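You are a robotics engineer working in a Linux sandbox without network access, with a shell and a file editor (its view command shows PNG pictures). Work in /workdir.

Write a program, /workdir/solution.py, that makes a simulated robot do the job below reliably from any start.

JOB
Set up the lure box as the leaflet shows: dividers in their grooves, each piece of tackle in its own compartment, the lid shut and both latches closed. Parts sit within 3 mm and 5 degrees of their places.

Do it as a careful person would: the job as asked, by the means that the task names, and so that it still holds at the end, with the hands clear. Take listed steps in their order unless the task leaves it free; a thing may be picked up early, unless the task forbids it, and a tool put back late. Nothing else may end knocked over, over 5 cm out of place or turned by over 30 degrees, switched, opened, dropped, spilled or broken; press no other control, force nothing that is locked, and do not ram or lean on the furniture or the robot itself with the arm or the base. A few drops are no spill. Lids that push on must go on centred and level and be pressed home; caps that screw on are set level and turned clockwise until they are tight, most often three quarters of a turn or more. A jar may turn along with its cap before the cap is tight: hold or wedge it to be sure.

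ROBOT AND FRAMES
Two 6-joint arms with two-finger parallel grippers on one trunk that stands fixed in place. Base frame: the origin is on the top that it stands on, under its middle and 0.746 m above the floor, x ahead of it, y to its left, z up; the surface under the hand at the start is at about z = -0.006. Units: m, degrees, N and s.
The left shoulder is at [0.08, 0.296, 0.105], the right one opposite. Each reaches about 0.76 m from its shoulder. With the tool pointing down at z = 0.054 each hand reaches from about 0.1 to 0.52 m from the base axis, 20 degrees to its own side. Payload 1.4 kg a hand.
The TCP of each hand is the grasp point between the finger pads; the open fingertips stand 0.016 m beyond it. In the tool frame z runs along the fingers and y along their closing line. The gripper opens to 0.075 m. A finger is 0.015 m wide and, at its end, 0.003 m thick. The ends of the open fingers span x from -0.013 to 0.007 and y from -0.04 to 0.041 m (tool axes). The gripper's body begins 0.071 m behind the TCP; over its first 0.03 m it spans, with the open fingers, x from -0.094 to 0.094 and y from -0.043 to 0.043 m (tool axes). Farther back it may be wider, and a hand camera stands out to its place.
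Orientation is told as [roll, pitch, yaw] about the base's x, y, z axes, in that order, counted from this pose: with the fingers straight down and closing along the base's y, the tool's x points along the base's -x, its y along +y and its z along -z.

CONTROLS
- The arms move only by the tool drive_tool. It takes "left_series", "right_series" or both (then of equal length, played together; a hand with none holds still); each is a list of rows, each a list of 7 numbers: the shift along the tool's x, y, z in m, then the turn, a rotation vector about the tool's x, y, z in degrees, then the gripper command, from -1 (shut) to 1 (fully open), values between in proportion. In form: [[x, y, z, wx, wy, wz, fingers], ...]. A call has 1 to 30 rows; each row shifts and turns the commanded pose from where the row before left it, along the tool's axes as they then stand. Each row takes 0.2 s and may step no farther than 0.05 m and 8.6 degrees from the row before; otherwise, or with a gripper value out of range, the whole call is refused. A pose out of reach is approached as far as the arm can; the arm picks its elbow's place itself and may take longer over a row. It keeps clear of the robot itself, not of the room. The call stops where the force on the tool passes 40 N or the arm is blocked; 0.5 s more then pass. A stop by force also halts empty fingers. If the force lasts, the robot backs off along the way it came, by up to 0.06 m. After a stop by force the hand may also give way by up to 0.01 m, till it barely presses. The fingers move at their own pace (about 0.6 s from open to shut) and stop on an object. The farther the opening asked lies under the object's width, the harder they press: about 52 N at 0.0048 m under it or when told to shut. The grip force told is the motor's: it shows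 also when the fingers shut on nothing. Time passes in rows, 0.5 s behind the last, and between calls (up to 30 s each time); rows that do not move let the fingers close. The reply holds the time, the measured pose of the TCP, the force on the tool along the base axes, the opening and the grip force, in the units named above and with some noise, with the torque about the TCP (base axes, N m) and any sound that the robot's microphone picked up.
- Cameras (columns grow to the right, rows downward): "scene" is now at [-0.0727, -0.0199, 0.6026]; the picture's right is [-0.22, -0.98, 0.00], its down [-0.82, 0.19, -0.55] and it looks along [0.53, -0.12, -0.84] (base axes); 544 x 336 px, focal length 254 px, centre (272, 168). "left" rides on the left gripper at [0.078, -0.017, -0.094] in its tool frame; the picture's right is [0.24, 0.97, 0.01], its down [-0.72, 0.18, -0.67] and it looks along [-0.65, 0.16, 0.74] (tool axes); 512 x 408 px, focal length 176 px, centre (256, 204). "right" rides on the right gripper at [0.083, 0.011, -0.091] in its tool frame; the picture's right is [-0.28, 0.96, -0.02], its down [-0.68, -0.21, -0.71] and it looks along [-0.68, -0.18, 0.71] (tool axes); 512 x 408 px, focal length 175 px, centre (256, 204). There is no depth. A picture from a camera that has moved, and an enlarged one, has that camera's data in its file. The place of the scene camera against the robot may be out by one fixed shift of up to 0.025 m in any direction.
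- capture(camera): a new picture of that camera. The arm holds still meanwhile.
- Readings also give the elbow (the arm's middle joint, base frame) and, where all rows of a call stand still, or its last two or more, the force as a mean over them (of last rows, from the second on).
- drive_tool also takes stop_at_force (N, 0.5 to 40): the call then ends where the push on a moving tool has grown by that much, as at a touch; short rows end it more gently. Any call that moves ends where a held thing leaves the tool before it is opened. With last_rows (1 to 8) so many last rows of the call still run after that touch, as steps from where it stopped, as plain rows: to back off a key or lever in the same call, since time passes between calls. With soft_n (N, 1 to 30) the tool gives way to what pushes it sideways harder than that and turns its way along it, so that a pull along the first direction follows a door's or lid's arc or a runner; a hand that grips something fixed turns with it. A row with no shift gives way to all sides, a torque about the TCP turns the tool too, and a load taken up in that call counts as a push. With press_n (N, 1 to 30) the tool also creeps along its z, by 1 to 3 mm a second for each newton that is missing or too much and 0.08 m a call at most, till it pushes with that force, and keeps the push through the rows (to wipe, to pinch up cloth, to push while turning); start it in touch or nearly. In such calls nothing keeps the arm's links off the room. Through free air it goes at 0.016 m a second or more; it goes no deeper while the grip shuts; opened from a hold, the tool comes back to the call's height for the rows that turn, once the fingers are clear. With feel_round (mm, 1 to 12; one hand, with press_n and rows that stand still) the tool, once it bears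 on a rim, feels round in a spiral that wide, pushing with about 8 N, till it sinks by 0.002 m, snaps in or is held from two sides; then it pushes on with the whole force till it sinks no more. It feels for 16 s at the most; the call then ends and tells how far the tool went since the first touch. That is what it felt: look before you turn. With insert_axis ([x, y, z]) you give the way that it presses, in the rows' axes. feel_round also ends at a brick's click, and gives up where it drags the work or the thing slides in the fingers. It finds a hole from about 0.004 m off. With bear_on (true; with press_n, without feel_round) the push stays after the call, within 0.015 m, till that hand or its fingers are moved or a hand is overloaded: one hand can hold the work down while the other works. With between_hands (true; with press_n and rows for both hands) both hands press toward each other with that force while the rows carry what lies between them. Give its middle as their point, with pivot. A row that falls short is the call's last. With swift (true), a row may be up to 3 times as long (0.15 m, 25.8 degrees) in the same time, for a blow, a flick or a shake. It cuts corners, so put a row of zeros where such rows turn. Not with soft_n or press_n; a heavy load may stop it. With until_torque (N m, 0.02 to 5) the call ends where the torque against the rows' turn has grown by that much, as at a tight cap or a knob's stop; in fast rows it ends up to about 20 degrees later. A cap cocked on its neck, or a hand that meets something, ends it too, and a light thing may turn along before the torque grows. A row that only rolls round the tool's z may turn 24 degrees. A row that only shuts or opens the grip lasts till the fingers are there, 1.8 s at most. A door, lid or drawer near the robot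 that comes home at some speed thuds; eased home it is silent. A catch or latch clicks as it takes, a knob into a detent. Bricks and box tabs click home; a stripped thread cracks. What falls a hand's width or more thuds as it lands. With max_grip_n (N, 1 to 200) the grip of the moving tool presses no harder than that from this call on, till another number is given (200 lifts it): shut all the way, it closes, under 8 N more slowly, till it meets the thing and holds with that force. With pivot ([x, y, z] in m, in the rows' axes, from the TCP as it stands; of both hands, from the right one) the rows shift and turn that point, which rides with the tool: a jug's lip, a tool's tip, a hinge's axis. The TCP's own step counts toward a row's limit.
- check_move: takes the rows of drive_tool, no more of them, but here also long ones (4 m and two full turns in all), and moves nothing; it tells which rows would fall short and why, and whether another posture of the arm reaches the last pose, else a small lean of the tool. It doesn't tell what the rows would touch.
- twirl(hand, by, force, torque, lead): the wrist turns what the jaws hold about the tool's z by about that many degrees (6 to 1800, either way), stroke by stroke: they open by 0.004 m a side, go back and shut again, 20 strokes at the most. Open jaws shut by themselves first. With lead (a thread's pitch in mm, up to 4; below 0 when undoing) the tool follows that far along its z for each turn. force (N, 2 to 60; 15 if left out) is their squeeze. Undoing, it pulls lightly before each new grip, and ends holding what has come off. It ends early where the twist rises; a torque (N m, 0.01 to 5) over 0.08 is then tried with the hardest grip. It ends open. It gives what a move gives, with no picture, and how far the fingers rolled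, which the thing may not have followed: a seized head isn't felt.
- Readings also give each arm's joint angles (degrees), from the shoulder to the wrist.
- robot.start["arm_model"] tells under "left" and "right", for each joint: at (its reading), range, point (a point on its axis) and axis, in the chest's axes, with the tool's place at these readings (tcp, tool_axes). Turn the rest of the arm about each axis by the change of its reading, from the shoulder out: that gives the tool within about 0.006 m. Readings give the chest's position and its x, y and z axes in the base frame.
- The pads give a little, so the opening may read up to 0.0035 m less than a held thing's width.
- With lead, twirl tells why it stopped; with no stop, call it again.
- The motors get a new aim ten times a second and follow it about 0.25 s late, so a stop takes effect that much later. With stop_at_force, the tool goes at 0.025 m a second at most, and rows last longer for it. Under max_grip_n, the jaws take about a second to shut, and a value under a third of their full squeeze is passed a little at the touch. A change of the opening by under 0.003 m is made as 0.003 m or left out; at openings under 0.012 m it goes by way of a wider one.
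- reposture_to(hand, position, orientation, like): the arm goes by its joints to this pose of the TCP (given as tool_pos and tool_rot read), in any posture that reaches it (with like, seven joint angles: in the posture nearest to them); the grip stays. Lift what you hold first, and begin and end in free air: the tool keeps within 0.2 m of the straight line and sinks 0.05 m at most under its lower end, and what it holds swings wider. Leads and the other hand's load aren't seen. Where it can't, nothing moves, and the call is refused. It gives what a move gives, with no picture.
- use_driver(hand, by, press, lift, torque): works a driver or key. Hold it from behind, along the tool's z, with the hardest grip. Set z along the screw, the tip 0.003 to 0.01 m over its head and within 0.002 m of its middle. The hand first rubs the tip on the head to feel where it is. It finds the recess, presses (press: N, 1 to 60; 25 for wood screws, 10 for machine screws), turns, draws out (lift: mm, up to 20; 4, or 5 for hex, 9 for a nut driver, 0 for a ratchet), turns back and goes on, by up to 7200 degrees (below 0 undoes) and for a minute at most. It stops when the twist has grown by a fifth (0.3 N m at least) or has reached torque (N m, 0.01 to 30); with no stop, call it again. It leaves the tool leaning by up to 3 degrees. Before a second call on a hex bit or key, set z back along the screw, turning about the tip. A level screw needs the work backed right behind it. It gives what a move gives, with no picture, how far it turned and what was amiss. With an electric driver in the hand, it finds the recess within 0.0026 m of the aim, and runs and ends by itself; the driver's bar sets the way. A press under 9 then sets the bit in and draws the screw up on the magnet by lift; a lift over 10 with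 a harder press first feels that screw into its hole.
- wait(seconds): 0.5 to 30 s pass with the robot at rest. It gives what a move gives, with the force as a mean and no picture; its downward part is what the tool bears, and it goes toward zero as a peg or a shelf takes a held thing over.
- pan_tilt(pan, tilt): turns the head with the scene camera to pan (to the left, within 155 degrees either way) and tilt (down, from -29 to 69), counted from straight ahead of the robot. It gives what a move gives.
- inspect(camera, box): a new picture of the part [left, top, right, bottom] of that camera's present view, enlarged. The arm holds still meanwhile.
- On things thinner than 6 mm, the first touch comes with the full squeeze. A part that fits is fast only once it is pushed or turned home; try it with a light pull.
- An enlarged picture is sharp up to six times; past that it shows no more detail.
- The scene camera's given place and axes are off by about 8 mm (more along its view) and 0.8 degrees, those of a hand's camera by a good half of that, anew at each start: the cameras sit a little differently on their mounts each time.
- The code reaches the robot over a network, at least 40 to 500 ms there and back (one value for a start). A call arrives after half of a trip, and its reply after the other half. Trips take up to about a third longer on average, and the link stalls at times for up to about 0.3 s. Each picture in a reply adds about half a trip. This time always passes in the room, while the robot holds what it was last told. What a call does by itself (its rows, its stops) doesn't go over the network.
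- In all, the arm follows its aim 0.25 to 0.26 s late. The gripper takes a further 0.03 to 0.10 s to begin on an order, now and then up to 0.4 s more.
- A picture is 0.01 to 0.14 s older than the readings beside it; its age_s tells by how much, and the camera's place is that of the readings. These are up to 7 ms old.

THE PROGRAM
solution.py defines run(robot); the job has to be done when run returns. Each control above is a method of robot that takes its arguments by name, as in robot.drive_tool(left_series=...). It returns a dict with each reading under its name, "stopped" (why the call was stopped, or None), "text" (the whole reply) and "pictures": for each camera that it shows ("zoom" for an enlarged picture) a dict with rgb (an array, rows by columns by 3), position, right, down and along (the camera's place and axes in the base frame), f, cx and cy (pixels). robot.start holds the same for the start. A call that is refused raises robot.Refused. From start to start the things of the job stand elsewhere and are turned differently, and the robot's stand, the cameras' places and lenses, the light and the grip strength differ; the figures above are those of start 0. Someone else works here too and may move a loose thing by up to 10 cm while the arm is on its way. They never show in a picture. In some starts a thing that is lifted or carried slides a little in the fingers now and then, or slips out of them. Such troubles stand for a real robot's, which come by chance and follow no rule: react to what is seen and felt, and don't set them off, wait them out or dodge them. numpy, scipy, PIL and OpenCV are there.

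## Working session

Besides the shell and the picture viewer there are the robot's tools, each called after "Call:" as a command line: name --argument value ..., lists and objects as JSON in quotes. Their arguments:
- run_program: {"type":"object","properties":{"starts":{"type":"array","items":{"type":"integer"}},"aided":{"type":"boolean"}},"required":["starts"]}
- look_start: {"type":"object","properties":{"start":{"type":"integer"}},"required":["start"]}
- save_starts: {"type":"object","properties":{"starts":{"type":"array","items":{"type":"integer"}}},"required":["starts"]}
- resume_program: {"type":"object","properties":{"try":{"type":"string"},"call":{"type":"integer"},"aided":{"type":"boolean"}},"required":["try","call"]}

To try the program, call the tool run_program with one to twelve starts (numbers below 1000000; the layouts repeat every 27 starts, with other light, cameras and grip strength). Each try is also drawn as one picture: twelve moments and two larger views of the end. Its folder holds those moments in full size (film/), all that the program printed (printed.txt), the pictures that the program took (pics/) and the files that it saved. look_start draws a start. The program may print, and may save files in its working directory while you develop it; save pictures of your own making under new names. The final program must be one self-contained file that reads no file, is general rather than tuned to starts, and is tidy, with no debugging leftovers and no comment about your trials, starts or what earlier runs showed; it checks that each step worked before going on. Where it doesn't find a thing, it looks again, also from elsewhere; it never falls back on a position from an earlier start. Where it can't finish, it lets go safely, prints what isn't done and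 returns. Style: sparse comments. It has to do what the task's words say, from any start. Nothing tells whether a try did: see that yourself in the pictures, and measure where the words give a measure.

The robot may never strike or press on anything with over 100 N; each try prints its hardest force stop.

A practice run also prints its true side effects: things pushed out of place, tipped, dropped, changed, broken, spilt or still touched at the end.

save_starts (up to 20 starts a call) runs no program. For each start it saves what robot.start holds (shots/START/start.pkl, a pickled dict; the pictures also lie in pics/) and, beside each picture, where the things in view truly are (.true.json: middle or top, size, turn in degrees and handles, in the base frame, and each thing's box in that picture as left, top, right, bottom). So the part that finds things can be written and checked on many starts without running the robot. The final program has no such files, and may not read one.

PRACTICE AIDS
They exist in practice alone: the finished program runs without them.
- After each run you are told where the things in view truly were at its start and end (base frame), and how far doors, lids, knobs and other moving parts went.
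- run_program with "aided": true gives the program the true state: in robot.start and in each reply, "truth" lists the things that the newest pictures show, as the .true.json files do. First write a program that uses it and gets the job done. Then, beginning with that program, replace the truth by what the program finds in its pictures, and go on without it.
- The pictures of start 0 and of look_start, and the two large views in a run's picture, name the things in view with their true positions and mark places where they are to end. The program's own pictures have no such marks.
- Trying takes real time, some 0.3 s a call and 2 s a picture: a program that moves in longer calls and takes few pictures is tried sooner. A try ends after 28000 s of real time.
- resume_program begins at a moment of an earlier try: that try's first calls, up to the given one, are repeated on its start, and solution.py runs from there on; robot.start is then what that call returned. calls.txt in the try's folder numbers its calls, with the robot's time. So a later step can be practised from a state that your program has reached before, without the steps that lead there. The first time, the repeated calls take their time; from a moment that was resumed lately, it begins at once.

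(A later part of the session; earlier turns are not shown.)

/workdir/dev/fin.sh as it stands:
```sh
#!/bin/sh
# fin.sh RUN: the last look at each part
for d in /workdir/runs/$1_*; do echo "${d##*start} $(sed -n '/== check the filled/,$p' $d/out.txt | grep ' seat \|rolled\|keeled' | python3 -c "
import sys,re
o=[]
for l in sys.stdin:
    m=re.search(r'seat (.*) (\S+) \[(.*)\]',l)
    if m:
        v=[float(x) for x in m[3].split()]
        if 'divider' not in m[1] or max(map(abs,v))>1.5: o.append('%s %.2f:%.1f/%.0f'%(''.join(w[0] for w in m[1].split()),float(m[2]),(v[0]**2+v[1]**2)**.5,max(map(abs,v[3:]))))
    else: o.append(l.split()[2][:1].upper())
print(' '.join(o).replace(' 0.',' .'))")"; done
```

```bash
cd /workdir && python3 dev/st.py 070 2>&1 | tail -60 && sh dev/fin.sh 070 2>&1 | tail -60
```

```text
529 739 | rb@217 T:e is no free way for right arm | wc@503 T: crankbait is not where it was many | sl@672 H:thud | ll@707 H:click+
534 698 | sl@647 H:thud | ll@670 H:click+
535 850 | d6@247 SLIDE:rack  | st@458 SLIDE:box 8+ | bb@766 SLIDE:box 7 | sl@799 H:thud | ll@820 H:click+
536 862 | d6@219 SLIDE:rack  | ds@639 NO:+ T:divider is out of reach NO:+ T:divider is out of reach NO:+ T:divider is out of reach many NO:+ T:divider is out of reach NO:+ T:divider is out of reach NO:+ T:divider is out of reach NO:+ T:divider is out of reach NO:+ T:divider is out of reach NO:+ T:divider is out of reach FAILED: | sl@811 H:thud | ll@833 H:click+
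537 715 | bb@610 SLIDE:box 8 | sl@658 H:thud | ll@683 H:click+
538 673 | rb@234 T:red bobber is not where it was | wc@517 T: crankbait is not where it was | sl@598 H:thud | ll@632 H:click+
539 808 | d5@219 T:rs did not get hold of divider | sl@740 H:thud | ll@777 H:click+
540 810 | d5@168 SLIDE:rack  | yb@345 T: not get hold of yellow bobber | sl@755 H:thud | ll@778 H:click+
541 950 | d6@263 SLIDE:rack  | yb@556 many | sl@889 H:thud | ll@912 H:click+
542 717 | st@262 STOPPED:anded pose is now measured one LOST: T: shot tub slipped from fingers | bc@566 T:not get hold of blue crankbait | sl@657 H:thud | ll@688 H:click+
529 rb .54:2.9/0 sst .68:1.0/0 yb .55:1.3/0 st .62:1.3/0 ls .35:1.1/0 K oc .00:0.7/0 bc .46:0.8/0 wc .51:0.4/1 rb .65:1.3/0 rb .61:1.3/0 oc .48:0.9/0
534 d .73:0.4/0 d .57:0.5/0 d .46:0.6/0 d .53:0.7/0 d .63:0.2/0 rb .64:1.6/0 sst .70:1.6/0 yb .61:1.3/0 st .73:0.0/0 ls .32:1.0/0 oc .54:1.2/0 bc .56:0.9/0 wc .59:0.1/0
535 d .64:1.2/0 d .71:0.4/0 d .78:0.6/0 d .68:1.0/0 rb .69:0.1/0 sst .59:0.4/0 yb .63:1.4/0 st .57:1.1/0 ls .42:1.3/0 oc .54:1.8/0 bc .62:2.2/1 wc .60:1.7/1
536 d .60:0.1/0 d .56:0.2/0 d .64:0.2/0 d .76:0.5/0 rb .64:1.8/0 sst .68:1.8/0 yb .64:1.3/0 st .67:0.9/0 ls .39:0.3/0 oc .62:0.6/0 bc .57:0.5/1 wc .56:1.4/0 d .77:0.6/0 d .79:0.2/0
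537 d .52:0.5/0 d .52:0.5/0 rb .66:1.7/0 sst .58:1.1/0 yb .62:1.3/0 st .48:1.6/0 ls .36:2.4/0 oc .50:2.1/0 bc .55:1.6/1 wc .62:0.3/1 ls .36:2.5/0 ls .35:0.9/0
538 d .53:0.6/1 d .44:0.1/0 d .52:0.5/0 d .61:0.3/0 d .76:0.1/0 rb .64:1.1/0 sst .71:1.0/0 yb .62:0.6/0 st .75:1.0/0 ls .36:1.3/0 oc .54:2.8/1 bc .57:0.9/1 wc .63:0.6/0 oc .50:2.4/1 oc .49:0.6/0
539 d .67:0.5/1 d .73:0.2/0 d .47:0.3/0 rb .63:2.4/0 sst .71:0.8/0 yb .62:2.1/0 st .74:0.9/0 ls .36:1.2/0 oc .54:1.7/1 bc .56:0.9/3 wc .56:0.3/0 rb .64:1.6/0 rb .53:1.5/0
540 d .46:0.5/0 d .65:0.2/0 d .64:0.2/0 rb .57:0.8/0 sst .70:1.6/0 yb .50:0.2/0 st .50:0.4/0 ls .39:0.2/0 oc .53:0.5/1 bc .51:1.6/0 wc .53:0.4/1
541 d .53:0.5/0 d .49:0.2/0 d .64:0.1/0 d .67:0.3/0 rb .47:1.0/0 sst .37:1.3/0 yb .52:1.0/0 st .43:0.4/0 ls .40:1.4/0 oc .42:0.7/1 bc .54:1.4/0 wc .52:0.8/0
542 d .49:0.5/0 rb .74:0.7/0 sst .64:1.4/0 yb .77:0.5/0 st .64:0.5/0 ls .38:1.5/0 oc .55:1.8/0 bc .47:0.8/0 wc .47:1.0/1
```

```bash
cd /workdir && wc -l dev/p*.py && cat dev/p9_run.py && grep -n "def " dev/p8_job.py
```

```text
   175 dev/p0_core.py
   110 dev/p1_body.py
   100 dev/p2_see.py
   152 dev/p3_lines.py
   457 dev/p4_rig.py
   212 dev/p5_find.py
    92 dev/p5_match.py
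   540 dev/p6_scene.py
   266 dev/p7_plan.py
   763 dev/p8_job.py
    25 dev/p9_run.py
    38 dev/probe2.py
  2930 total


def run(robot):
    job = Job(robot)

    def attempt(name, *step):
        log('==', name)
        try:
            job.persist(*step)
        except (Trouble, robot.Refused) as trouble:
            log('FAILED', name, trouble)
            print('Could not %s: %s.' % (name, trouble))
            return False
        return True

    JOB.append(job)  #D
    steps = job.steps()
    for name, *step in steps:
        if not attempt(name, *step) and not job.can_do_without(step[0]):
            print('Not done: %s.' % '; '.join([name] + [later[0] for later in steps if later[1] != job.put_back]))
            if job.homes and attempt('let go', job.withdraw):
                for chore in job.tidying():
                    attempt(*chore)
            break
    attempt('move the hands clear', job.withdraw)
6:    def __init__(self, robot):
14:    def go(self, arm, goal):
21:    def travel(self, arm, q):
41:    def raise_arms(self):
48:    def park(self, but=None):
53:    def use(self, arm):
60:    def face(self, point, turn=0.0, tilt=58.0):
63:    def box_outline(self, scale=1.1):
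66:    def find_box(self):
89:    def survey(self):
105:    def viewpoints(self, arm, points, count, share=0.85):
124:    def calibrate(self, arm):
155:    def look_over(self):
163:    def look_into_box(self):
175:    def look_around(self, centre):
183:        def unseen(view, radius):
204:    def locate(self, things, views=()):
222:    def sight_box(self, view, hidden=()):
238:    def sight_lid(self, view):
246:    def take(self, thing, hold):
274:    def aim_at(self, thing, hold):
288:    def sight(self, thing, arm):
324:    def lift(self, thing, hold):
331:    def keep(self, thing, arm):
338:    def put_aside(self, thing, hold):
345:    def recover(self, thing):
362:    def bring(self, thing, hold, T):
369:    def sight_held(self, thing, hold, over_box):
394:    def sight_seat(self, thing, wide, within=0.0017):
412:    def let_go(self, thing, hold, slack=0.007):
417:    def tool_for(self, thing, hold, T):
421:    def set_down(self, thing, hold, T):
437:    def lower(self, arm, P):
451:    def leave(self, thing, hold, P):
472:    def set_in(self, thing, hold):
490:    def move_on(self, thing, legs, stop):
506:    def ends(self, thing):
512:    def clear_away(self, thing, lane=()):
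520:    def slide(self, body, goals, worth, spared=None):
551:    def begin(self, stroke, styles, opening, skip):
571:    def fit_divider(self, groove):
582:    def stow(self, thing):
615:    def make_room(self, thing, firsts, lasts, merit):
621:            def ease(there):
631:            def ease(there):
636:        def worth(there, least=max(merit, ease(scene) - 2, 0) + 3):
642:    def put_back(self, body):
647:        def near(T, shift, turn):
660:    def check_seats(self, things):
668:    def shut_lid(self):
679:    def close_latch(self, x, presses):
695:    def pinch(self, arm, above, on_lid, press):
712:    def persist(self, step, *arguments):
726:    def can_do_without(self, step):
731:    def withdraw(self):
740:    def checking(self, what, things):
746:    def tidying(self):
750:    def steps(self):
```

```bash
cd /workdir && cat dev/p8_job.py
```

```text
# ---------------------------------------------------------------- the job

class Job:
    def __init__(self, robot):
        self.rig = Rig(robot)
        self.scene, self.known, self.arms = Scene(self.rig), self.rig.known, self.rig.arms
        self.overview, self.just_found, self.homes, self.fitted, self.begun = None, False, {}, {}, set()
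        self.held, self.hold, self.origin, self.offset, self.stray = None, None, None, pose(), None

    # moving about

    def go(self, arm, goal):
        """Moves through free air to a tool pose or to joint angles."""
        if arm.adrift:
            self.travel(arm, arm.parked)
            arm.anchor()
        self.travel(arm, goal if np.ndim(goal) == 1 else arm.solve(goal, -1))

    def travel(self, arm, q):
        load = moved(inv(grasp(self.held, pose(), self.hold)), self.held.balls) if self.held and self.hold.arm is arm else None
        for _ in range(6):
            space = self.scene.space(arm, max(arm.width, arm.opening), load, dip=-0.017)
            if space.gaps(arm.q)[0] < 0:
                arm.glide(shifted(arm.T, 0.03 * unit(UP - arm.T[:3, 2])))
            way = None if q is None else space.route(arm.q, q, 0.028) or space.route(arm.q, q, 0.012, arm.trail)
            if way is None:
                break
            stopped = arm.follow(way[1:], 0.04 if load is None else 0.03, rest=3)
            log('go', arm.side, q.round(), len(way), stopped)
            if not stopped:
                arm.trail = (arm.trail + way)[-60:]
                return
            if stopped != BARRED:
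                raise Trouble('the %s arm was stopped: %s' % (arm.side, stopped))
        if way is None and q is not None and q is not arm.parked:
            arm.shunned.append(q)
        raise Trouble('there is no free way for the %s arm' % arm.side)

    def raise_arms(self):
        for arm in self.arms.values():
            T, turn = arm.T, rz(arm.q[0])
            lifts = [arm.solve(pose(T[:3, 3] + 0.05 * UP, turn @ ry(-a) @ turn.T @ T[:3, :3])) for a in (0, 10, 20, 30)]
            arm.follow([q for q in lifts if q is not None][:1] + [np.r_[arm.q[0], RAISED], arm.parked])
        return True

    def park(self, but=None):
        for arm in self.arms.values():
            if arm is not but and np.abs(arm.q - arm.parked).max() > 5:
                self.go(arm, arm.parked)

    def use(self, arm):
        self.park(but=arm)
        if not arm.calibrated:
            self.calibrate(arm)

    # looking about

    def face(self, point, turn=0.0, tilt=58.0):
        return self.rig.turn_head(deg(np.arctan2(point[1], point[0] + 0.16)) + turn, tilt)

    def box_outline(self, scale=1.1):
        return corners(block(self.scene.B, -scale * BOX * [1, 1, 0], scale * BOX))

    def find_box(self):
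        """Looks for the box with the head; once it is known, near where it was. Returns the view of it."""
        scene, views, first = self.scene, [], self.overview is None
        before = scene.B
        self.park()
        for turn in (0, -40, 40, -80, 80) if first else (0, -25, 25):
            views.append(self.rig.turn_head(turn - 15, 52) if first else self.face(before[:3, 3], turn))
            rough = scene.find_box(views, [0.25, 0, 0], 0.9) if first else scene.find_box(views, before[:3, 3], 0.2)
            if rough is None:
                continue
            view = self.face(rough[:3, 3])
            again = scene.find_box([view], rough[:3, 3], 0.35 if first else 0.2)
            T = rough if again is None else again
            self.known.reset_box(T if first or T[:3, 0] @ before[:3, 0] > 0 else T @ pose(R=rz(180)))
            near = self.rig.close_up(view, self.box_outline(1.2))
            if not first:
                self.sight_lid(near)
            if self.known.learn_box(near, scene.bands, 0.02, 0.3) > 0.3:
                view.T, self.just_found = self.known.camera(view), not first
                return view
            self.known.reset_box(before)
        raise Trouble('the lure box is not to be seen')

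    def survey(self):
        scene, views = self.scene, [self.find_box()]
        self.overview = self.rig.close_up(views[0], ring(0.5, 0) + scene.B[:3, 3], 9)
        views += [self.face(scene.B[:3, 3], 45, 55), self.face(scene.B[:3, 3], 0, 35)]
        if not scene.find_furniture(views):
            scene.find_furniture(views + [self.face(scene.B[:3, 3], -35, 40)])
        self.face(scene.B[:3, 3])
        glances = self.calibrate(self.arms['right'])
        self.overview.T = self.known.camera(self.overview)
        self.locate(scene.tackle + ['rack'], [self.overview])
        for view in glances:
            if scene.rack is None:
                view.T = self.known.camera(view)
                scene.find_rack([view], scene.B[:3, 3], 0.65)
        return True

    def viewpoints(self, arm, points, count, share=0.85):
        """Joint settings from which the hand's camera sees these points."""
        rng, space, mount = np.random.default_rng(0), self.scene.space(arm, OPEN), self.known.hand_camera(arm.side)
        view, middle, found = View(self.rig.lenses[arm.side], arm.T @ mount), points.mean(0), []
        for part in arm.parts()[:6]:
            view.hide(part)
        screens = [lid_block(self.scene.B, self.scene.lid)] * (self.scene.lid > 0) + FRAME
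        for room, far in itertools.product((0.035, 0.02), np.maximum(np.linspace(0.14, 0.5, 15000), 0.27)):
            eye = middle + rng.uniform([-far, -far, far / 2], [far, far, far / 2 + 0.16])
            R = rot(rng.normal(size=3) * [0.45, 0.45, 0]) @ rz(rng.uniform(0, 360)) @ DOWN
            view.T = pose(eye, R @ mount[:3, :3])
            if R[2, 2] < -0.55 and view.shows(view.project(points), 5).mean() >= share:
                q = arm.solve(view.T @ inv(mount), 5)
                if q is not None and not behind(middle[None], eye, screens)[0] and space.clearance(q) > room:
                    found.append(q)
            if len(found) >= (count if far < 0.28 else count / 3):
                break
        return found

    def calibrate(self, arm):
        """Looks at the box from many sides, which tells the errors of the arm's joints and of its camera. Returns the views."""
        options, before, bands = self.viewpoints(arm, self.box_outline(), 60), copy.deepcopy(self.known), self.scene.bands
        glances, views, fits = [], [], []
        for _ in range(min(14, len(options))):
            spread = [min([norm((q - view.q) * [1, 1.5, 1.5, 1, 1, 0.4]) for view in views] or [-norm(q - arm.q)]) for q in options]
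            try:
                self.go(arm, options.pop(int(np.argmax(spread))))
            except Trouble:
                continue
            glances.append(self.rig.wide(arm.side))
            views.append(self.rig.close_up(glances[-1], self.box_outline(1.12 if any(fits) else 1.35)))
            fits.append(self.known.learn_next(views[-1], bands, np.count_nonzero(fits)))
            if np.count_nonzero(fits) == 8:
                break
        log('cal', np.array(fits))
        # A first view that fits the wrong edges spoils the others, so other orders are tried too.
        for first in (2, 4, 6) * any(fit < 0.47 for fit in fits):
            other, again = copy.deepcopy(before), []
            for view in views[first:] + views[:first]:
                again.append(other.learn_next(view, bands, np.count_nonzero(again)))
            log('cal', np.array(again))
            if sum(again) > sum(fits):
                self.known.x, self.known.cov, fits = other.x, other.cov, again
        if np.count_nonzero(fits) < 4:
            if arm.side == 'left':
                self.rig.able.remove(arm)
            raise Trouble('the %s hand gets no good view of the box' % arm.side)
        arm.calibrated = True
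        return glances

    def look_over(self):
        """A fine view of the table with the arms out of the way; the last such view while something is held."""
        if not self.held:
            self.park()
            self.overview = self.rig.close_up(self.face(self.scene.B[:3, 3]), ring(0.5, 0) + self.scene.B[:3, 3], 4)
            self.scene.refresh(self.overview)
        return self.overview

    def look_into_box(self):
        scene, arm = self.scene, self.arms['right']
        self.use(arm)
        points = apply(scene.B, lattice(np.linspace(-0.13, 0.13, 6), [-0.07, 0, 0.07], [0.025]))
        self.go(arm, min(self.viewpoints(arm, points, 40, 1.0) or [arm.q],
                         key=lambda q: norm((arm.tool(q) @ self.known.mount[arm.side])[:3, 3] - scene.B[:3, 3] - 0.27 * UP)))
        wide = self.rig.wide(arm.side)
        if not self.sight_box(wide):
            self.find_box()
            raise Trouble('the box is not where it was')
        return wide

    def look_around(self, centre):
        """Views of the table from the head, then from a hand for what the head has not seen, beginning near centre."""
        yield self.rig.close_up(self.face(centre), ring(0.17, 0) + centre, 2)
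        self.park()
        P = lattice(np.arange(-0.05, 0.8, 0.04), np.arange(-1, 0.45, 0.04), [self.scene.z + 0.015])
        box = [block(self.scene.B, BOX * [-1, -1, 0], BOX), lid_block(self.scene.B, self.scene.lid)]
        P = P[self.scene.open_to(P, 0.015, box) & (norm(P - ARM_BASE['right'], axis=1) < 0.8) & (norm(P - self.scene.B[:3, 3], axis=1) < 0.7)]

        def unseen(view, radius):
            return P[behind(P, view.T[:3, 3], box) | ~view.shows(view.project(P[:, None] + ring(radius, 0, 6))).all(1)]

        for turn in (-45, 40, 0):
            view = self.rig.close_up(self.face(self.scene.B[:3, 3], turn, 60), P, 4)
            yield view
            P = unseen(view, 0.03) if turn else P
        for _ in range(8):
            crowd = (norm(P[:, None] - P, axis=2) < 0.1).sum(1)
            target = P[np.argmax(np.minimum(crowd, 12) * np.exp(-norm(P - centre, axis=1) / 0.25))] if len(P) else centre
            for arm in self.rig.able:
                options = self.viewpoints(arm, ring(0.1, 0) + target, 12)
                if options:
                    self.use(arm)
                    self.go(arm, min(options, key=lambda q: norm((arm.tool(q) @ self.known.mount[arm.side])[:2, 3] - target[:2])))
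                    view = self.rig.close_up(self.rig.wide(arm.side), ring(0.25, 0) + target, 4)
                    yield view
                    P = unseen(view, 0.02)
                    break
            P = P[norm(P - target, axis=1) > 0.05]

    def locate(self, things, views=()):
        """Finds pieces of tackle, or the 'rack', anywhere on the table; first those that might pass for others.

        The head looks on for as long as a find is in doubt.
        """
        scene, missing = self.scene, sorted(things, key=lambda t: getattr(t, 'mark', None) not in ('pink', 'orange'))
        last, best = scene.rack if missing == ['rack'] else missing[0].T, dict.fromkeys(missing, 0)
        for k, view in enumerate(itertools.chain(views, self.look_around((scene.B if last is None else last)[:3, 3])), -len(views)):
            for t in missing:
                best[t] = (scene.find_rack([view], scene.B[:3, 3], 0.65) if t == 'rack' else
                           scene.find_tackle(t, [view], scene.B[:3, 3], 0.8, best[t] + 0.05)) or best[t]
            missing = [t for t in missing if best[t] <= getattr(t, 'good', 0) * (k < 3)]
            view.layers.clear()
            if not missing:
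                break
        self.face(scene.B[:3, 3])
        return not missing

    def sight_box(self, view, hidden=()):
        """Follows the box, which slides easily. Just after the head has found it, fainter edges will do."""
        seen, known, bands = view.without(hidden), self.known, self.scene.bands
        least, self.just_found = 0.3 if self.just_found else 0.4, False
        known.loosen_box(0.001, 0.4)
        bumped = copy.deepcopy(known)
        bumped.loosen_box(0.006, 2.5)
        before = self.scene.B  #D
        far = bumped.learn_box(seen, bands, 0.015)
        near = known.learn_box(seen, bands, 0.004, max(least, far - 0.04))
        if far > 0.4 and near <= max(least, far - 0.04):
            known.x, known.cov = bumped.x, bumped.cov
        log('box', view.camera, near, far, local(before, self.scene.B))
        view.T = seen.T
        return near > least or far > 0.4

    def sight_lid(self, view):
        """Tells a shut lid from an open one by the edges that fit better."""
        opened, shut = (self.known.learn_box(view, bands, 0.015, np.inf) for bands in (box_bands, shut_box_bands))
        log('lid', opened, shut)
        self.scene.lid = 0.0 if shut > opened else LID_OPEN

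    # taking and placing

    def take(self, thing, hold):
        """Closes the fingers on the thing, unless a closer look shows it in its place. Returns whether they did."""
        arm = hold.arm
        self.use(arm)
        arm.opening = opening = min(OPEN, thing.width + (thing.slack if thing.seat is None else thing.play))
        self.go(arm, shifted(grasp(thing, self.scene.where(thing), hold), hold.out))
        thing.failed += (hold,)
        G, share = self.aim_at(thing, hold), 0.85
        if thing.done:
            return False
        if thing.T is not None:
            arm.glide(shifted(G, 0.6 * hold.out), rest=3)
            G, share = self.aim_at(thing, hold), 0.5
        goal = G if thing.T is None else deepest_grasp(self.scene, thing, hold)
        stopped, thing.looks = arm.glide(shifted(G, share * hold.out), goal, step=0.008), 0
        miss = np.inf if stopped or apart(arm.T, goal) > 0.009 else arm.rest_at(goal)
        if miss < 0.005:
            arm.set_fingers(0, thing.squeeze)
        log('gripped', stopped, miss, arm.width * 1000, self.rig.reply[arm.side + '_wrist_force'])
        by_the_tip = isinstance(thing, Bait) and arm.width < thing.width - 0.003 - 0.001 * len(thing.failed)
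        if by_the_tip or not arm.has(thing):
            arm.set_fingers(opening)
            arm.glide(shifted(G, hold.out))
            arm.adrift |= miss > 0.005
            raise Trouble('the fingers did not get hold of the %s' % thing.name)
        self.offset, thing.failed = offset_in(arm.T, G), ()
        return True

    def aim_at(self, thing, hold):
        """Returns the tool's pose for the hold after a look at the thing, provided that the hold still suits it."""
        before, boxed = self.scene.where(thing), thing.seat is not None
        self.sight(thing, hold.arm)
        T = self.scene.where(thing)
        again = rated(thing, T, hold, grip_space(self.scene, thing, hold.arm, boxed), boxed)
        log('take', thing.name, hold.merit, hold.arm.side, hold[2:6], again and again.merit, 'moved', local(before, T), check(self, thing, T))
        elsewhere = apart(before, T) > (0.015 if thing.T is None else 0.024)
        if elsewhere:
            thing.failed = thing.failed[:-1]
        if not thing.done and (elsewhere or again is None or again.merit < min(hold.merit - 2, 6)):
            raise Trouble('the %s is not where it was' % thing.name)
< truncated lines 286-467 >
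...:3] @ self.scene.B[:3, :3] * 1000)
        self.let_go(thing, hold)
        thing.seat = thing.place
        self.sight(thing, arm)

    def set_in(self, thing, hold):
        """Lowers the held thing into its place in the box."""
        scene, arm, gripped = self.scene, hold.arm, self.offset
        nudges = [[0.0012 * s * (not y), y * s] for y in (0.002, 0, 0.004, 0.0065) for s in (1, -1)] * isinstance(thing, Divider)
        for nudge in [[0, 0], [0, 0]] + nudges:
            if norm(gap(arm.T, shifted(grasp(thing, scene.B @ thing.place, hold), hold.out))[:3]) > 0.012:
                self.bring(thing, hold, scene.B @ thing.place)
            if self.sight_held(thing, hold, True):
                P = self.tool_for(thing, hold, scene.B @ pose([*nudge, 0]) @ thing.place)
                if self.lower(arm, P) and arm.has(thing):
                    return self.leave(thing, hold, P)
                arm.glide(shifted(P, hold.out), rest=2)
                self.keep(thing, arm)
                self.offset = gripped if nudges and apart(gripped, self.offset) < 0.01 else self.offset
        if not nudges:
            self.put_aside(thing, hold)
        raise Trouble('the %s does not go into its place' % thing.name)

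    def move_on(self, thing, legs, stop):
        """Takes the thing to its place in the box, or to a stop on the table."""
        _, first, last = legs[0]
        if self.held is not thing:
            if not self.take(thing, first):
                return
            if stop is None and thing in self.scene.tackle and thing.seat is not None and apart(thing.seat, thing.place) < 0.012:
                P = self.tool_for(thing, first, self.scene.B @ thing.place)
                first.arm.glide(shifted(P, 0.004 * UP), step=0.004)
                return self.leave(thing, first, P)
            self.lift(thing, first)
        if stop is None:
            self.set_in(thing, last)
        else:
            self.set_down(thing, last, stop)

    def ends(self, thing):
        """The holds on a thing where it is, and those at its place."""
        scene = self.scene
        firsts = [self.hold] if self.held is thing else holds(scene, thing, scene.where(thing), thing.seat is not None)
        return firsts, holds(scene, thing, scene.B @ thing.place, True)

    def clear_away(self, thing, lane=()):
        """Lays a piece that is in the way on a bare place. Till it is back on the table, it counts as astray."""
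        _, legs, stop = stopover(self.scene, thing, *self.ends(thing), self.scene.free_spots(self.overview, lane))
        self.stray = thing if legs or self.held else None
        if not legs:
            raise Trouble('the %s is in the way' % thing.name)
        self.move_on(thing, legs, stop)

    def slide(self, body, goals, worth, spared=None):
        """Slides the box or the rack over the table, first clearing its way. Returns whether a slide was to be had."""
        scene, view = self.scene, self.look_over()
        movable = [t for t in scene.tackle if t is not spared and t.T is not None and top(holds(scene, t, t.T, False)) > 3]
        plan = best_slide(scene, body, goals, worth, view, movable)
        if plan is None:
            log('NO SLIDE', body)
            return False
        log('SLIDE', body, plan.merit, local(scene.pose_of(body), plan.goal), plan.hold[2:6], plan.hold.merit, [t.name for t in plan.in_the_way])
        self.homes.setdefault(body, scene.pose_of(body))
        lane = [around(moved(T, OUTLINES[body])) for T in between(scene.pose_of(body), plan.goal, 4)]
        for thing in plan.in_the_way:
            self.clear_away(thing, lane)
        handle, hold, arm = plan.handle, plan.hold, plan.hold.arm
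        self.take(handle, hold)
        grip = inv(scene.pose_of(body)) @ grasp(handle, scene.where(handle), hold)
        arm.glide(*[T @ grip for T in between(scene.pose_of(body), plan.goal, 12)[1:]], step=0.005, rest=2)
        log('slid', local(plan.goal @ grip, arm.T), self.rig.reply[arm.side + '_wrist_force'])
        T = arm.T @ inv(grip)
        T = pose([*T[:2, 3], scene.z], rz(yaw_of(T)))
        if body == 'box':
            self.known.move_box(T)
            self.known.loosen_box(0.005, 3)
            self.rig.able = list(self.arms.values())
        else:
            scene.rack = T
        self.let_go(handle, hold)
        self.sight(handle, arm)
        log('after', local(plan.goal, scene.pose_of(body)))
        return True

    def begin(self, stroke, styles, opening, skip):
        """Brings an arm to the start of a stroke. Returns the arm and the stroke's poses."""
        found = strokes(self.scene, stroke, styles, opening, skip)
        if not found:
            raise Trouble('no arm reaches it')
        _, arm, style = found[0]
        log('stroke', stroke.__name__, found[0].merit, arm.side, style)
        self.use(arm)
        arm.opening = opening
        for _ in range(3):
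            self.go(arm, stroke(self.scene.B, *style)[0])
            if not self.sight_box(self.rig.wide(arm.side)):
                self.find_box()
            poses = stroke(self.scene.B, *style)
            if norm(gap(arm.T, poses[0])[:3]) < 0.012:
                return arm, poses
        raise Trouble('the box does not stay put')

    # the steps

    def fit_divider(self, groove):
        scene, d = self.scene, self.fitted.get(groove)
        if d is None or d.slot is not None:
            if scene.rack is None and not self.locate(['rack']):
                raise Trouble('the dividers are not to be seen')
            place = pose([*groove, FLOOR])
            lasts = holds(scene, Divider(0), scene.B @ place, True)
            d = max(scene.racked, key=lambda d: top(pairs(d, holds(scene, d, scene.where(d), False), lasts)))
            self.fitted[groove], d.place = d, place
        return self.stow(d)

    def stow(self, thing):
        """Brings a thing one step nearer to its place. Returns whether it is there."""
        scene = self.scene
        self.begun.add(thing)
        if thing.done:
            return True
        stray, self.stray = self.stray, None
        if stray and stray.T is None:
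            if self.held or stray.seat is not None or self.recover(stray) and stray.T is None:
                self.look_over()
                self.clear_away(stray)
            return False
        if self.held is not thing and scene.where(thing) is None and not self.recover(thing):
            raise Trouble('the %s is not to be seen' % thing.name)
        firsts, lasts = self.ends(thing)
        legs, stop = pairs(thing, firsts, lasts), None
        merit = top(legs)
        log('plan', thing.name, top(firsts), top(lasts), merit)
        if merit < 5 and thing in scene.tackle and firsts and lasts:
            before, spots = thing.T, scene.free_spots(self.look_over())
            if thing.T is not before:
                return False
            staged = stopover(scene, thing, firsts, lasts, spots)
            log('stopover', staged[0], staged[1] and staged[2][:3, 3])
            if staged[0] > merit + 2:
                merit, legs, stop = staged
        if merit < (2 if thing.slot is None else 6) and not self.held and self.make_room(thing, firsts, lasts, merit):
            return False
        if not legs:
            raise Trouble('the %s is out of reach' % thing.name)
        self.move_on(thing, legs, stop)
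        return thing.done

    def make_room(self, thing, firsts, lasts, merit):
        """Slides the rack or the box so that the thing and its place come within reach."""
        scene = self.scene
        if thing.slot is not None:
            bodies = ['rack', 'box'] if top(firsts) < top([hold for hold in lasts if hold.arm.side == 'right']) else ['box', 'rack']

            def ease(there):
                lasts = holds(there, thing, there.B @ thing.place, True)
                return np.mean([max(-2, top(lasts and pairs(d, holds(there, d, there.where(d), False, styles_of(lasts, 20)), lasts)))
                                for d in {scene.racked[0], scene.racked[-1]}])
        else:
            bodies, boxed, bare = ['box', 'rack'], thing.seat is not None, scene.supposing('rack', None)
            asides = [(shifted(scene.B, way), 1) for way in ring(0.06, 0, 8)] + [(shifted(scene.B, [9, 9, 0]), 3)]
            styles = list(itertools.product(self.rig.able, TILTS[:3], [0], [0]) if boxed else dict.fromkeys(
                style for T, count in asides for style in styles_of(holds(bare.supposing('box', T), thing, scene.where(thing), False), count)))

            def ease(there):
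                found = {hold.arm: hold.merit for hold in reversed(styles and holds(there, thing, there.where(thing), boxed, styles))}
                return max([min(first, top(holds(there, thing, there.B @ thing.place, True, [(arm, tilt, 0, 0) for tilt in TILTS[:3]])))
                            for arm, first in found.items()], default=-np.inf)

        def worth(there, least=max(merit, ease(scene) - 2, 0) + 3):
            gained = ease(there)
            return gained if gained > least else -np.inf

        return any(self.slide(body, poses_around(scene.pose_of(body), 0.15, 0.025, range(-45, 46, 15)), worth, thing) for body in bodies)

    def put_back(self, body):
        """Slides the box or the rack back to about where it stood; the box so that its latches can be reached."""
        scene, worth = self.scene, latch_room if body == 'box' else lambda there: 10
        home = self.homes.get(body, scene.pose_of(body))

        def near(T, shift, turn):
            return norm(gap(T, home)[:2]) < shift and abs(gap(T, home)[5]) < rad(turn)

        back = near(scene.pose_of(body), 0.04, 23)
        if back and worth(scene) > 2:
            return True
        goals = [(cost, T) for cost, T in poses_around(home, 0.028, 0.014, (-16, 0, 16)) if near(T, 0.032, 20)]
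        if self.slide(body, goals, worth):
            return False
        if not back:
            raise Trouble('the way back is not free')
        return True

    def check_seats(self, things):
        """Looks at these things in the box once more."""
        wide = self.look_into_box()
        for thing in things:
            thing.looks = 0
            thing.done = self.sight_seat(thing, wide, 0.0022) > thing.fair and thing.done
        return True

    def shut_lid(self):
        scene = self.scene
        arm, poses = self.begin(lid_stroke, lid_styles(), CAGE, ['lid', *LATCHES])
        arm.glide(*poses[1:], step=0.008, rest=5)
        view = self.rig.wide(arm.side)
        self.known.loosen_box(0.004, 1.5)
        self.sight_lid(view)
        if scene.lid or not self.sight_box(view):
            self.find_box()
        return scene.lid == 0

    def close_latch(self, x, presses):
        scene = self.scene
        if scene.latches[x] > 14:
            arm, poses = self.begin(latch_stroke, latch_styles(x), 0, ['lid', x])
            arm.glide(poses[1], step=0.006)
            arm.settle(poses[1], 0.001, 2)
            arm.glide(*poses[2:], step=0.004)
        else:
            arm, poses = self.begin(pinch_stroke, pinch_styles(x), PINCH, ['lid', x])
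            self.pinch(arm, *poses, next(presses))
        wide = self.rig.wide(arm.side)
        if not self.sight_box(wide):
            wide = self.find_box()
        near = self.rig.close_up(wide, [[*apply(scene.B, [x, -0.098, 0.035]), 0.04]])
        return scene.sight_latch(x, near) and scene.latches[x] < 4

    def pinch(self, arm, above, on_lid, press):
        """Bears on the lid with one finger, so that the box stays put, and snaps the latch home with the other."""
        out = gap(on_lid, above)[:3]
        arm.glide(shifted(on_lid, 0.17 * out), step=0.005)
        arm.settle(shifted(on_lid, 0.11 * out), 0.001, 2)
        stopped = arm.press(on_lid, bearing(self.scene.B, on_lid), -press * UP)
        log('press', press, local(on_lid, arm.T), self.rig.reply[arm.side + '_wrist_force'])
        self.rig.sounds.clear()
        for opening in [] if stopped else np.arange(PINCH - 0.008, 0.02, -0.004):
            arm.set_fingers(opening, 45)
            log('pinch', arm.width, self.rig.reply[arm.side + '_grip_force'], self.rig.reply[arm.side + '_wrist_force'])
            if any('click' in sound for sound in self.rig.sounds):
                break
        here = arm.T
        arm.press(here, UP, np.zeros(3))
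        arm.glide(shifted(here, out - 0.003 * self.scene.B[:3, 1]), step=0.005)

    def persist(self, step, *arguments):
        """Repeats a step till it reports success. It gives up sooner where the same trouble keeps coming."""
        troubles = ['it does not come right']
        for _ in range(18):
            try:
                if step(*arguments):
                    return
            except Trouble as trouble:
                log('TROUBLE', trouble)
                troubles.append(str(trouble))
                if troubles[-9:] == troubles[-1:] * 9:
                    break
        raise Trouble(troubles[-1])

    def can_do_without(self, step):
        """Whether the job goes on after this step has failed, as nothing is missing from the box for it."""
        return step in (self.stow, self.check_seats, self.put_back) and all(
            t.seat is not None and norm(gap(t.seat, t.place)[:3]) < 0.02 for t in self.begun)

    def withdraw(self):
        """Returns what is still held to where it was taken from, or else to a bare place, and moves the hands clear."""
        if self.held:
            T, spots = self.origin, self.scene.free_spots(self.overview)[0]
            self.origin = pose(min(spots, key=lambda p: norm(p - T[:3, 3]), default=T[:3, 3]), T[:3, :3])
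            self.set_down(self.held, self.hold, T)
        self.park()
        return True

    def checking(self, what, things):
        yield 'check ' + what, self.check_seats, things
        for thing in things:
            if thing.seat is not None and not thing.done:
                yield 'set the %s straight' % thing.name, self.stow, thing

    def tidying(self):
        yield 'put the box back', self.put_back, 'box'
        yield 'put the divider block back', self.put_back, 'rack'

    def steps(self):
        yield 'raise the arms', self.raise_arms
        yield 'find the box and the parts', self.survey
        for k, groove in enumerate(GROOVES, 1):
            yield 'fit divider %d' % k, self.fit_divider, groove
        yield from self.checking('the dividers', self.scene.dividers)
        for thing in self.scene.tackle:
            yield 'stow the ' + thing.name, self.stow, thing
        yield from self.tidying()
        yield from self.checking('the filled box', self.scene.dividers + self.scene.tackle)
        yield from self.tidying()
        yield 'shut the lid', self.shut_lid
        for side, x in zip(('left', 'right'), LATCHES):
            yield 'close the %s latch' % side, self.close_latch, x, itertools.chain((18, 25), itertools.repeat(31))
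```

```bash
cd /workdir && ls runs | tail -12; grep -n "divider" runs/070*536/out.txt | head -120
```

```text
069_start532
069_start533
070_start529
070_start534
070_start535
070_start536
070_start537
070_start538
070_start539
070_start540
070_start541
070_start542
29:67 99 == fit divider 1
30:67 99 plan divider 13.041 14.000 15.745
36:69 105 take divider 13.041 right (0, 0, 0, 90) 13.041 moved [ 1.1 -1.3  0.   0.   0.  -0.5] 
56:102 166 seat divider 0.760 [-0.1  0.4  3.  -0.1  0.  -0.1] 
57:102 166 == fit divider 2
58:102 166 plan divider 13.041 14.000 15.745
63:104 174 take divider 13.041 right (0, 0, 0, 270) 13.033 moved [ 0.3  2.7  0.   0.   0.  -0.1] 
77:129 213 seat divider 0.806 [ 0.1  0.2  1.7 -0.1  0.1  0.1] 
78:129 213 == fit divider 3
79:129 213 plan divider 13.041 14.000 15.745
85:131 218 take divider 13.041 right (0, 0, 0, 90) 13.041 moved [-0.7  0.1  0.   0.   0.   0. ] 
99:156 257 seat divider 0.777 [ 0.8  0.2  2.7 -0.1  0.3  0.2] 
100:156 257 == fit divider 4
101:156 257 plan divider 12.619 14.000 15.281
104:158 265 take divider 12.619 right (0, 0, 0, 270) 12.630 moved [-0.3  0.1  0.   0.   0.   0. ] 
118:184 307 seat divider 0.760 [ 0.1  0.2  2.3 -0.2  0.2  0.1] 
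119:184 307 == fit divider 5
120:184 307 plan divider 11.406 13.760 11.984
125:186 313 take divider 9.704 right (-30, 0, 0, 90) 9.704 moved [-1.3 -0.1  0.   0.   0.   0.1] 
139:212 352 seat divider 0.743 [ 0.6 -0.1  1.7 -0.4  0.2 -0.3] 
140:212 352 == fit divider 6
141:212 352 plan divider 10.342 13.760 -inf
160:230 398 plan divider 11.208 13.760 11.433
169:232 410 take divider 9.220 right (-36, 0, 0, 90) 9.220 moved [-1.  -0.8  0.   0.   0.  -0.3] 
183:254 450 seat divider 0.657 [ 0.5 -0.1  2.  -0.5  0.1 -0.5] 
184:254 450 == check the dividers
187:257 457 seat divider 0.692 [ 0.9 -0.4  1.2 -0.5  0.1 -0.6] 
188:258 457 seat divider 0.583 [ 1.1  0.4  1.3  0.1 -0.2 -0.2] 
189:259 457 seat divider 0.759 [ 0.7 -0.   3.6 -0.2  0.2 -0.2] 
190:260 457 seat divider 0.507 [ 0.8 -0.4  1.9 -0.4  0.1 -0.2] 
191:261 457 seat divider 0.601 [ 0.1  0.4  0.2  0.1 -0.1 -0.2] 
192:262 457 seat divider 0.584 [ 0.   0.8  0.5  0.3 -0.1 -0.5] 
404:616 1006 == put the divider block back
408:619 1012 seat divider 0.501 [ 1.3 -0.8 -0.2 -0.7 -0.1 -0.4] 
409:620 1012 seat divider 0.602 [-0.   0.1  4.1 -0.2 -0.1 -0.1] 
410:621 1012 seat divider 0.556 [ 0.2 -0.   3.6 -0.4 -0.1  0.1] 
411:622 1012 seat divider 0.667 [ 0.3 -0.4  1.3 -0.4  0.1  0. ] 
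412:623 1012 seat divider 0.641 [ 0.2  0.1  3.4 -0.1 -0.1  0. ] 
413:624 1012 seat divider 0.764 [ 0.4  0.3  4.3  0.1  0.1 -0. ] 
422:632 1012 == set the divider straight
423:632 1012 plan divider -inf -inf -inf
427:645 1034 TROUBLE the divider is out of reach
428:645 1034 plan divider -inf -inf -inf
431:657 1050 TROUBLE the divider is out of reach
432:657 1050 plan divider -inf -inf -inf
435:669 1064 TROUBLE the divider is out of reach
436:669 1064 plan divider -inf -inf -inf
439:681 1081 TROUBLE the divider is out of reach
440:681 1081 plan divider -inf -inf -inf
443:693 1096 TROUBLE the divider is out of reach
444:693 1096 plan divider -inf -inf -inf
447:705 1112 TROUBLE the divider is out of reach
448:705 1112 plan divider -inf -inf -inf
451:717 1127 TROUBLE the divider is out of reach
452:717 1127 plan divider -inf -inf -inf
455:729 1143 TROUBLE the divider is out of reach
456:729 1143 plan divider -inf -inf -inf
459:741 1159 TROUBLE the divider is out of reach
460:741 1159 FAILED set the divider straight the divider is out of reach
461:741 1159 == set the divider straight
462:741 1159 plan divider 5.404 4.602 5.603
465:744 1172 seat divider 0.770 [ 0.5  0.3  3.9 -0.   0.  -0. ] 
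466:744 1172 take divider 5.404 right (0, 0, 0, 90) 4.973 moved [ 0.  -0.  -0.2 -0.1 -0.   0. ] 
485:775 1220 seat divider 0.793 [-0.1  0.2  2.   0.   0.2 -0. ] 
487:775 1220 == put the divider block back
```

```bash
cd /workdir && sed -n 286,470p dev/p8_job.py
```

```text
        return grasp(thing, T, hold)

    def sight(self, thing, arm):
        """Measures a thing below the hand."""
        scene, T, wide = self.scene, self.scene.where(thing), self.rig.wide(arm.side)
        if thing.slot is not None:
            scene.refresh(wide)
            if not scene.sight_rack([wide]):
                self.locate(['rack'], [wide])
                raise Trouble('the dividers are not where they were')
            return
        if isinstance(thing, Handle):
            if not self.sight_box(wide):
                self.find_box()
            return
        if thing.seat is not None:
            self.sight_box(wide)
            if self.sight_seat(thing, wide) <= thing.fair:
                thing.seat = None
                raise Trouble('the %s is not where it was' % thing.name)
            return
        scene.refresh(wide, but=thing)
        near = self.rig.close_up(wide, moved(T, thing.balls + [0, 0, 0, 0.02]))
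        seen, quality = scene.fit_lying(thing, [near], T)
        log('sight', quality)
        if quality < thing.good:
            better = scene.find_tackle(thing, [near], T[:3, 3], 0.04, quality)
            if better:
                seen, quality = thing.T, better
            elif scene.find_tackle(thing, [wide], T[:3, 3], 0.15, quality + 0.1):
                return
        if quality > thing.fair:
            thing.T = scene.fit_depth(thing, near, seen, quality)
        else:
            scene.tell_apart(thing, near)
            self.locate([thing])
            raise Trouble('the %s is not where it was' % thing.name)

    def lift(self, thing, hold):
        G = grasp(thing, self.scene.where(thing), hold)
        self.held, self.hold, self.origin = thing, hold, self.scene.where(thing)
        thing.T = thing.seat = thing.slot = None
        hold.arm.glide(shifted(G, hold.out))
        self.keep(thing, hold.arm)

    def keep(self, thing, arm):
        """Makes sure that the thing is still in the hand."""
        if arm.width < 0.0006:
            log('LOST', thing.name, arm.width, self.rig.reply['text'][-300:])
            self.held, thing.fallen = None, True
            raise Trouble('the %s slipped from the fingers' % thing.name)

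    def put_aside(self, thing, hold):
        """Sets the held thing down on the table, to be taken anew."""
        scene, boxed = self.scene, self.scene.in_box(self.origin)
        _, legs, stop = stopover(scene, thing, *self.ends(thing), scene.free_spots(self.overview)) if boxed else (0, [[hold]], self.origin)
        if legs:
            self.set_down(thing, legs[0][-1], stop)

    def recover(self, thing):
        """Looks for a thing that has got lost, in the box and then on the table. Returns whether it was found."""
        wide, scene, thing.seat = self.look_into_box(), self.scene, thing.place
        if thing in scene.tackle:
            thing.seat = inv(scene.B) @ scene.find_in_box(thing, self.rig.close_up(wide, self.box_outline(1), 4))
        if self.sight_seat(thing, wide) > thing.good:
            return True
        thing.seat, thing.done = None, False
        if thing in scene.tackle and not self.locate([thing]):
            # It may have been taken for another piece.
            loose = [t for t in scene.tackle if t.seat is None]
            for t in loose:
                t.T = None
            self.locate([thing], [self.look_over()])
            self.locate(loose, [self.overview])
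        return thing.T is not None

    def bring(self, thing, hold, T):
        """Carries the held thing to just above the pose T."""
        try:
            self.go(hold.arm, shifted(grasp(thing, T, hold), hold.out))
        finally:
            self.keep(thing, hold.arm)

    def sight_held(self, thing, hold, over_box):
        """Measures how the thing sits in the fingers, and the box if it is below. Returns False if the box has gone."""
        arm, G = hold.arm, grasp(thing, pose(), hold)
        before = arm.T @ self.offset @ inv(G)
        near, load = moved(before, thing.balls + [0, 0, 0, 0.015]), [thing.solid(before)]
        wide = self.rig.wide(arm.side)
        if over_box and not self.sight_box(wide, load):
            self.find_box()
            return False
        views = [self.rig.close_up(wide, near)]
        if over_box:
            views.append(self.rig.close_up(self.rig.wide('scene'), np.vstack([near[:, :3], self.box_outline()]), 2))
            if not self.sight_box(views[1], load):
                views.pop()
        T, quality = self.scene.fit_held(thing, views, before, arm.T @ pose(PAD))
        log('held', quality, local(before, T), check(self, thing, T))
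        if quality > thing.fair:
            self.offset = inv(arm.T) @ T @ G
        if thing in self.scene.tackle and abs(rotvec(self.offset[:3, :3])[1]) > rad(9):
            turned = min((hold._replace(tilt=tilt) for tilt in TILTS), key=lambda h: norm(gap(arm.T, grasp(thing, T, h))[3:]))
            if turned.tilt != hold.tilt:
                self.hold, self.offset = turned, inv(arm.T) @ grasp(thing, T, turned)
                raise Trouble('the %s has turned in the fingers' % thing.name)
        return True

    def sight_seat(self, thing, wide, within=0.0017):
        """Measures a thing in the box; looks at it that agree are averaged. Returns how well its outline fits."""
        scene, before = self.scene, self.scene.where(thing)
        near = self.rig.close_up(wide, moved(before, thing.balls + [0, 0, 0, 0.015]))
        if isinstance(thing, Divider):
            T, quality = scene.outline(thing, [near], before, [0.001, 0.0005, 0.002, 0.01, 0.01, 0.02])
        else:
            T, quality = scene.fit_lying(thing, [near], before)
        if isinstance(thing, Bait) and thing.fallen:
            T, quality = scene.fit_perched(thing, [near], before, (T, quality))
        log('seat', thing.name, quality, local(scene.B @ thing.place, T), check(self, thing, T))
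        if quality > thing.fair:
            thing.looks = min(thing.looks, 2) * (apart(before, T) < 0.0045) + 1
            thing.seat = inv(scene.B) @ nudged(before, gap(before, T) / thing.looks)
            miss = gap(thing.place, thing.seat)
            thing.done = norm(miss[:2]) < within and miss[2] < 0.004 and norm(miss[3:]) < rad(3)
        return quality

    def let_go(self, thing, hold, slack=0.007):
        arm, self.held = hold.arm, None
        arm.set_fingers(thing.width + slack)
        arm.glide(shifted(arm.T, 0.8 * hold.out), rest=2)

    def tool_for(self, thing, hold, T):
        """The tool's pose that has the held thing at T."""
        return grasp(thing, T, hold) @ inv(self.offset)

    def set_down(self, thing, hold, T):
        self.bring(thing, hold, T)
        self.sight_held(thing, hold, False)
        arm, P, G = hold.arm, self.tool_for(thing, hold, T), grasp(thing, T, hold)
        q = arm.solve(P, 0)
        if q is None or min(grip_space(self.scene, thing, arm, False).gaps(q)) < 0.002:
            P = pose(apply(P, PAD) + 0.015 * norm(gap(P, G)[3:]) * UP, G[:3, :3]) @ pose(-PAD)
        if arm.glide(shifted(P, 0.01 * UP), shifted(P, -0.0015 * UP), step=0.005, rest=3) or gap(P, arm.T)[2] > 0.007:
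            arm.glide(shifted(P, hold.out))
            self.scene.avoided.append(drum(T, 0.01, 0, 0.01))
            raise Trouble('the %s does not come down onto the table' % thing.name)
        if gap(P, arm.T)[2] > 0.002:
            arm.settle(P, 0.002, 1)
        self.let_go(thing, hold, thing.slack)
        thing.T = T

    def lower(self, arm, P):
        """Comes down to just above the pose P. Returns whether nothing was in the way."""
        arm.settle(shifted(P, 0.044 * UP), 0.0006, 6)
        log('hover', gap(P, arm.T)[:3] @ self.scene.B[:3, :3] * 1000)
        for height, step in ((0.031, 0.004), (0.014, 0.006), (0.003, 0.004)):
            goal = shifted(P, height * UP)
            stopped = arm.glide(goal, step=step)
            log('down', height, stopped, gap(goal, arm.T)[:3] @ self.scene.B[:3, :3] * 1000, self.rig.reply[arm.side + '_wrist_force'])
            if not stopped and 0.003 < gap(goal, arm.T)[2] < 0.006:
                arm.settle(goal, 0.002, 1)
            if stopped or gap(goal, arm.T)[2] > 0.0035:
                return False
        return True

    def leave(self, thing, hold, P):
        """Sets the thing on the box's floor at the tool pose P, lets go and checks how it sits."""
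        arm = hold.arm
        if isinstance(thing, Divider):
            for depth in (0.006, 0.012, 0.02):
                stopped = arm.glide(shifted(P, -depth * UP), step=0.004)
                log('home', gap(P, arm.T)[:3] @ self.scene.B[:3, :3] * 1000, self.rig.reply[arm.side + '_wrist_force'])
                if stopped or gap(P, arm.T)[2] < 0.0018:
                    break
            arm.glide(P, step=0.003)
        else:
            arm.settle(shifted(P, 0.0015 * UP), 0.0007, 6)
            log('near', gap(P, arm.T)[:3] @ self.scene.B[:3, :3] * 1000)
            for _ in range(3):
                if gap(P, arm.T)[2] > 0.0007:
                    arm.settle(P, 0, 1)
        log('set', gap(P, arm.T)[:3] @ self.scene.B[:3, :3] * 1000)
        self.let_go(thing, hold)
        thing.seat = thing.place
        self.sight(thing, arm)
```

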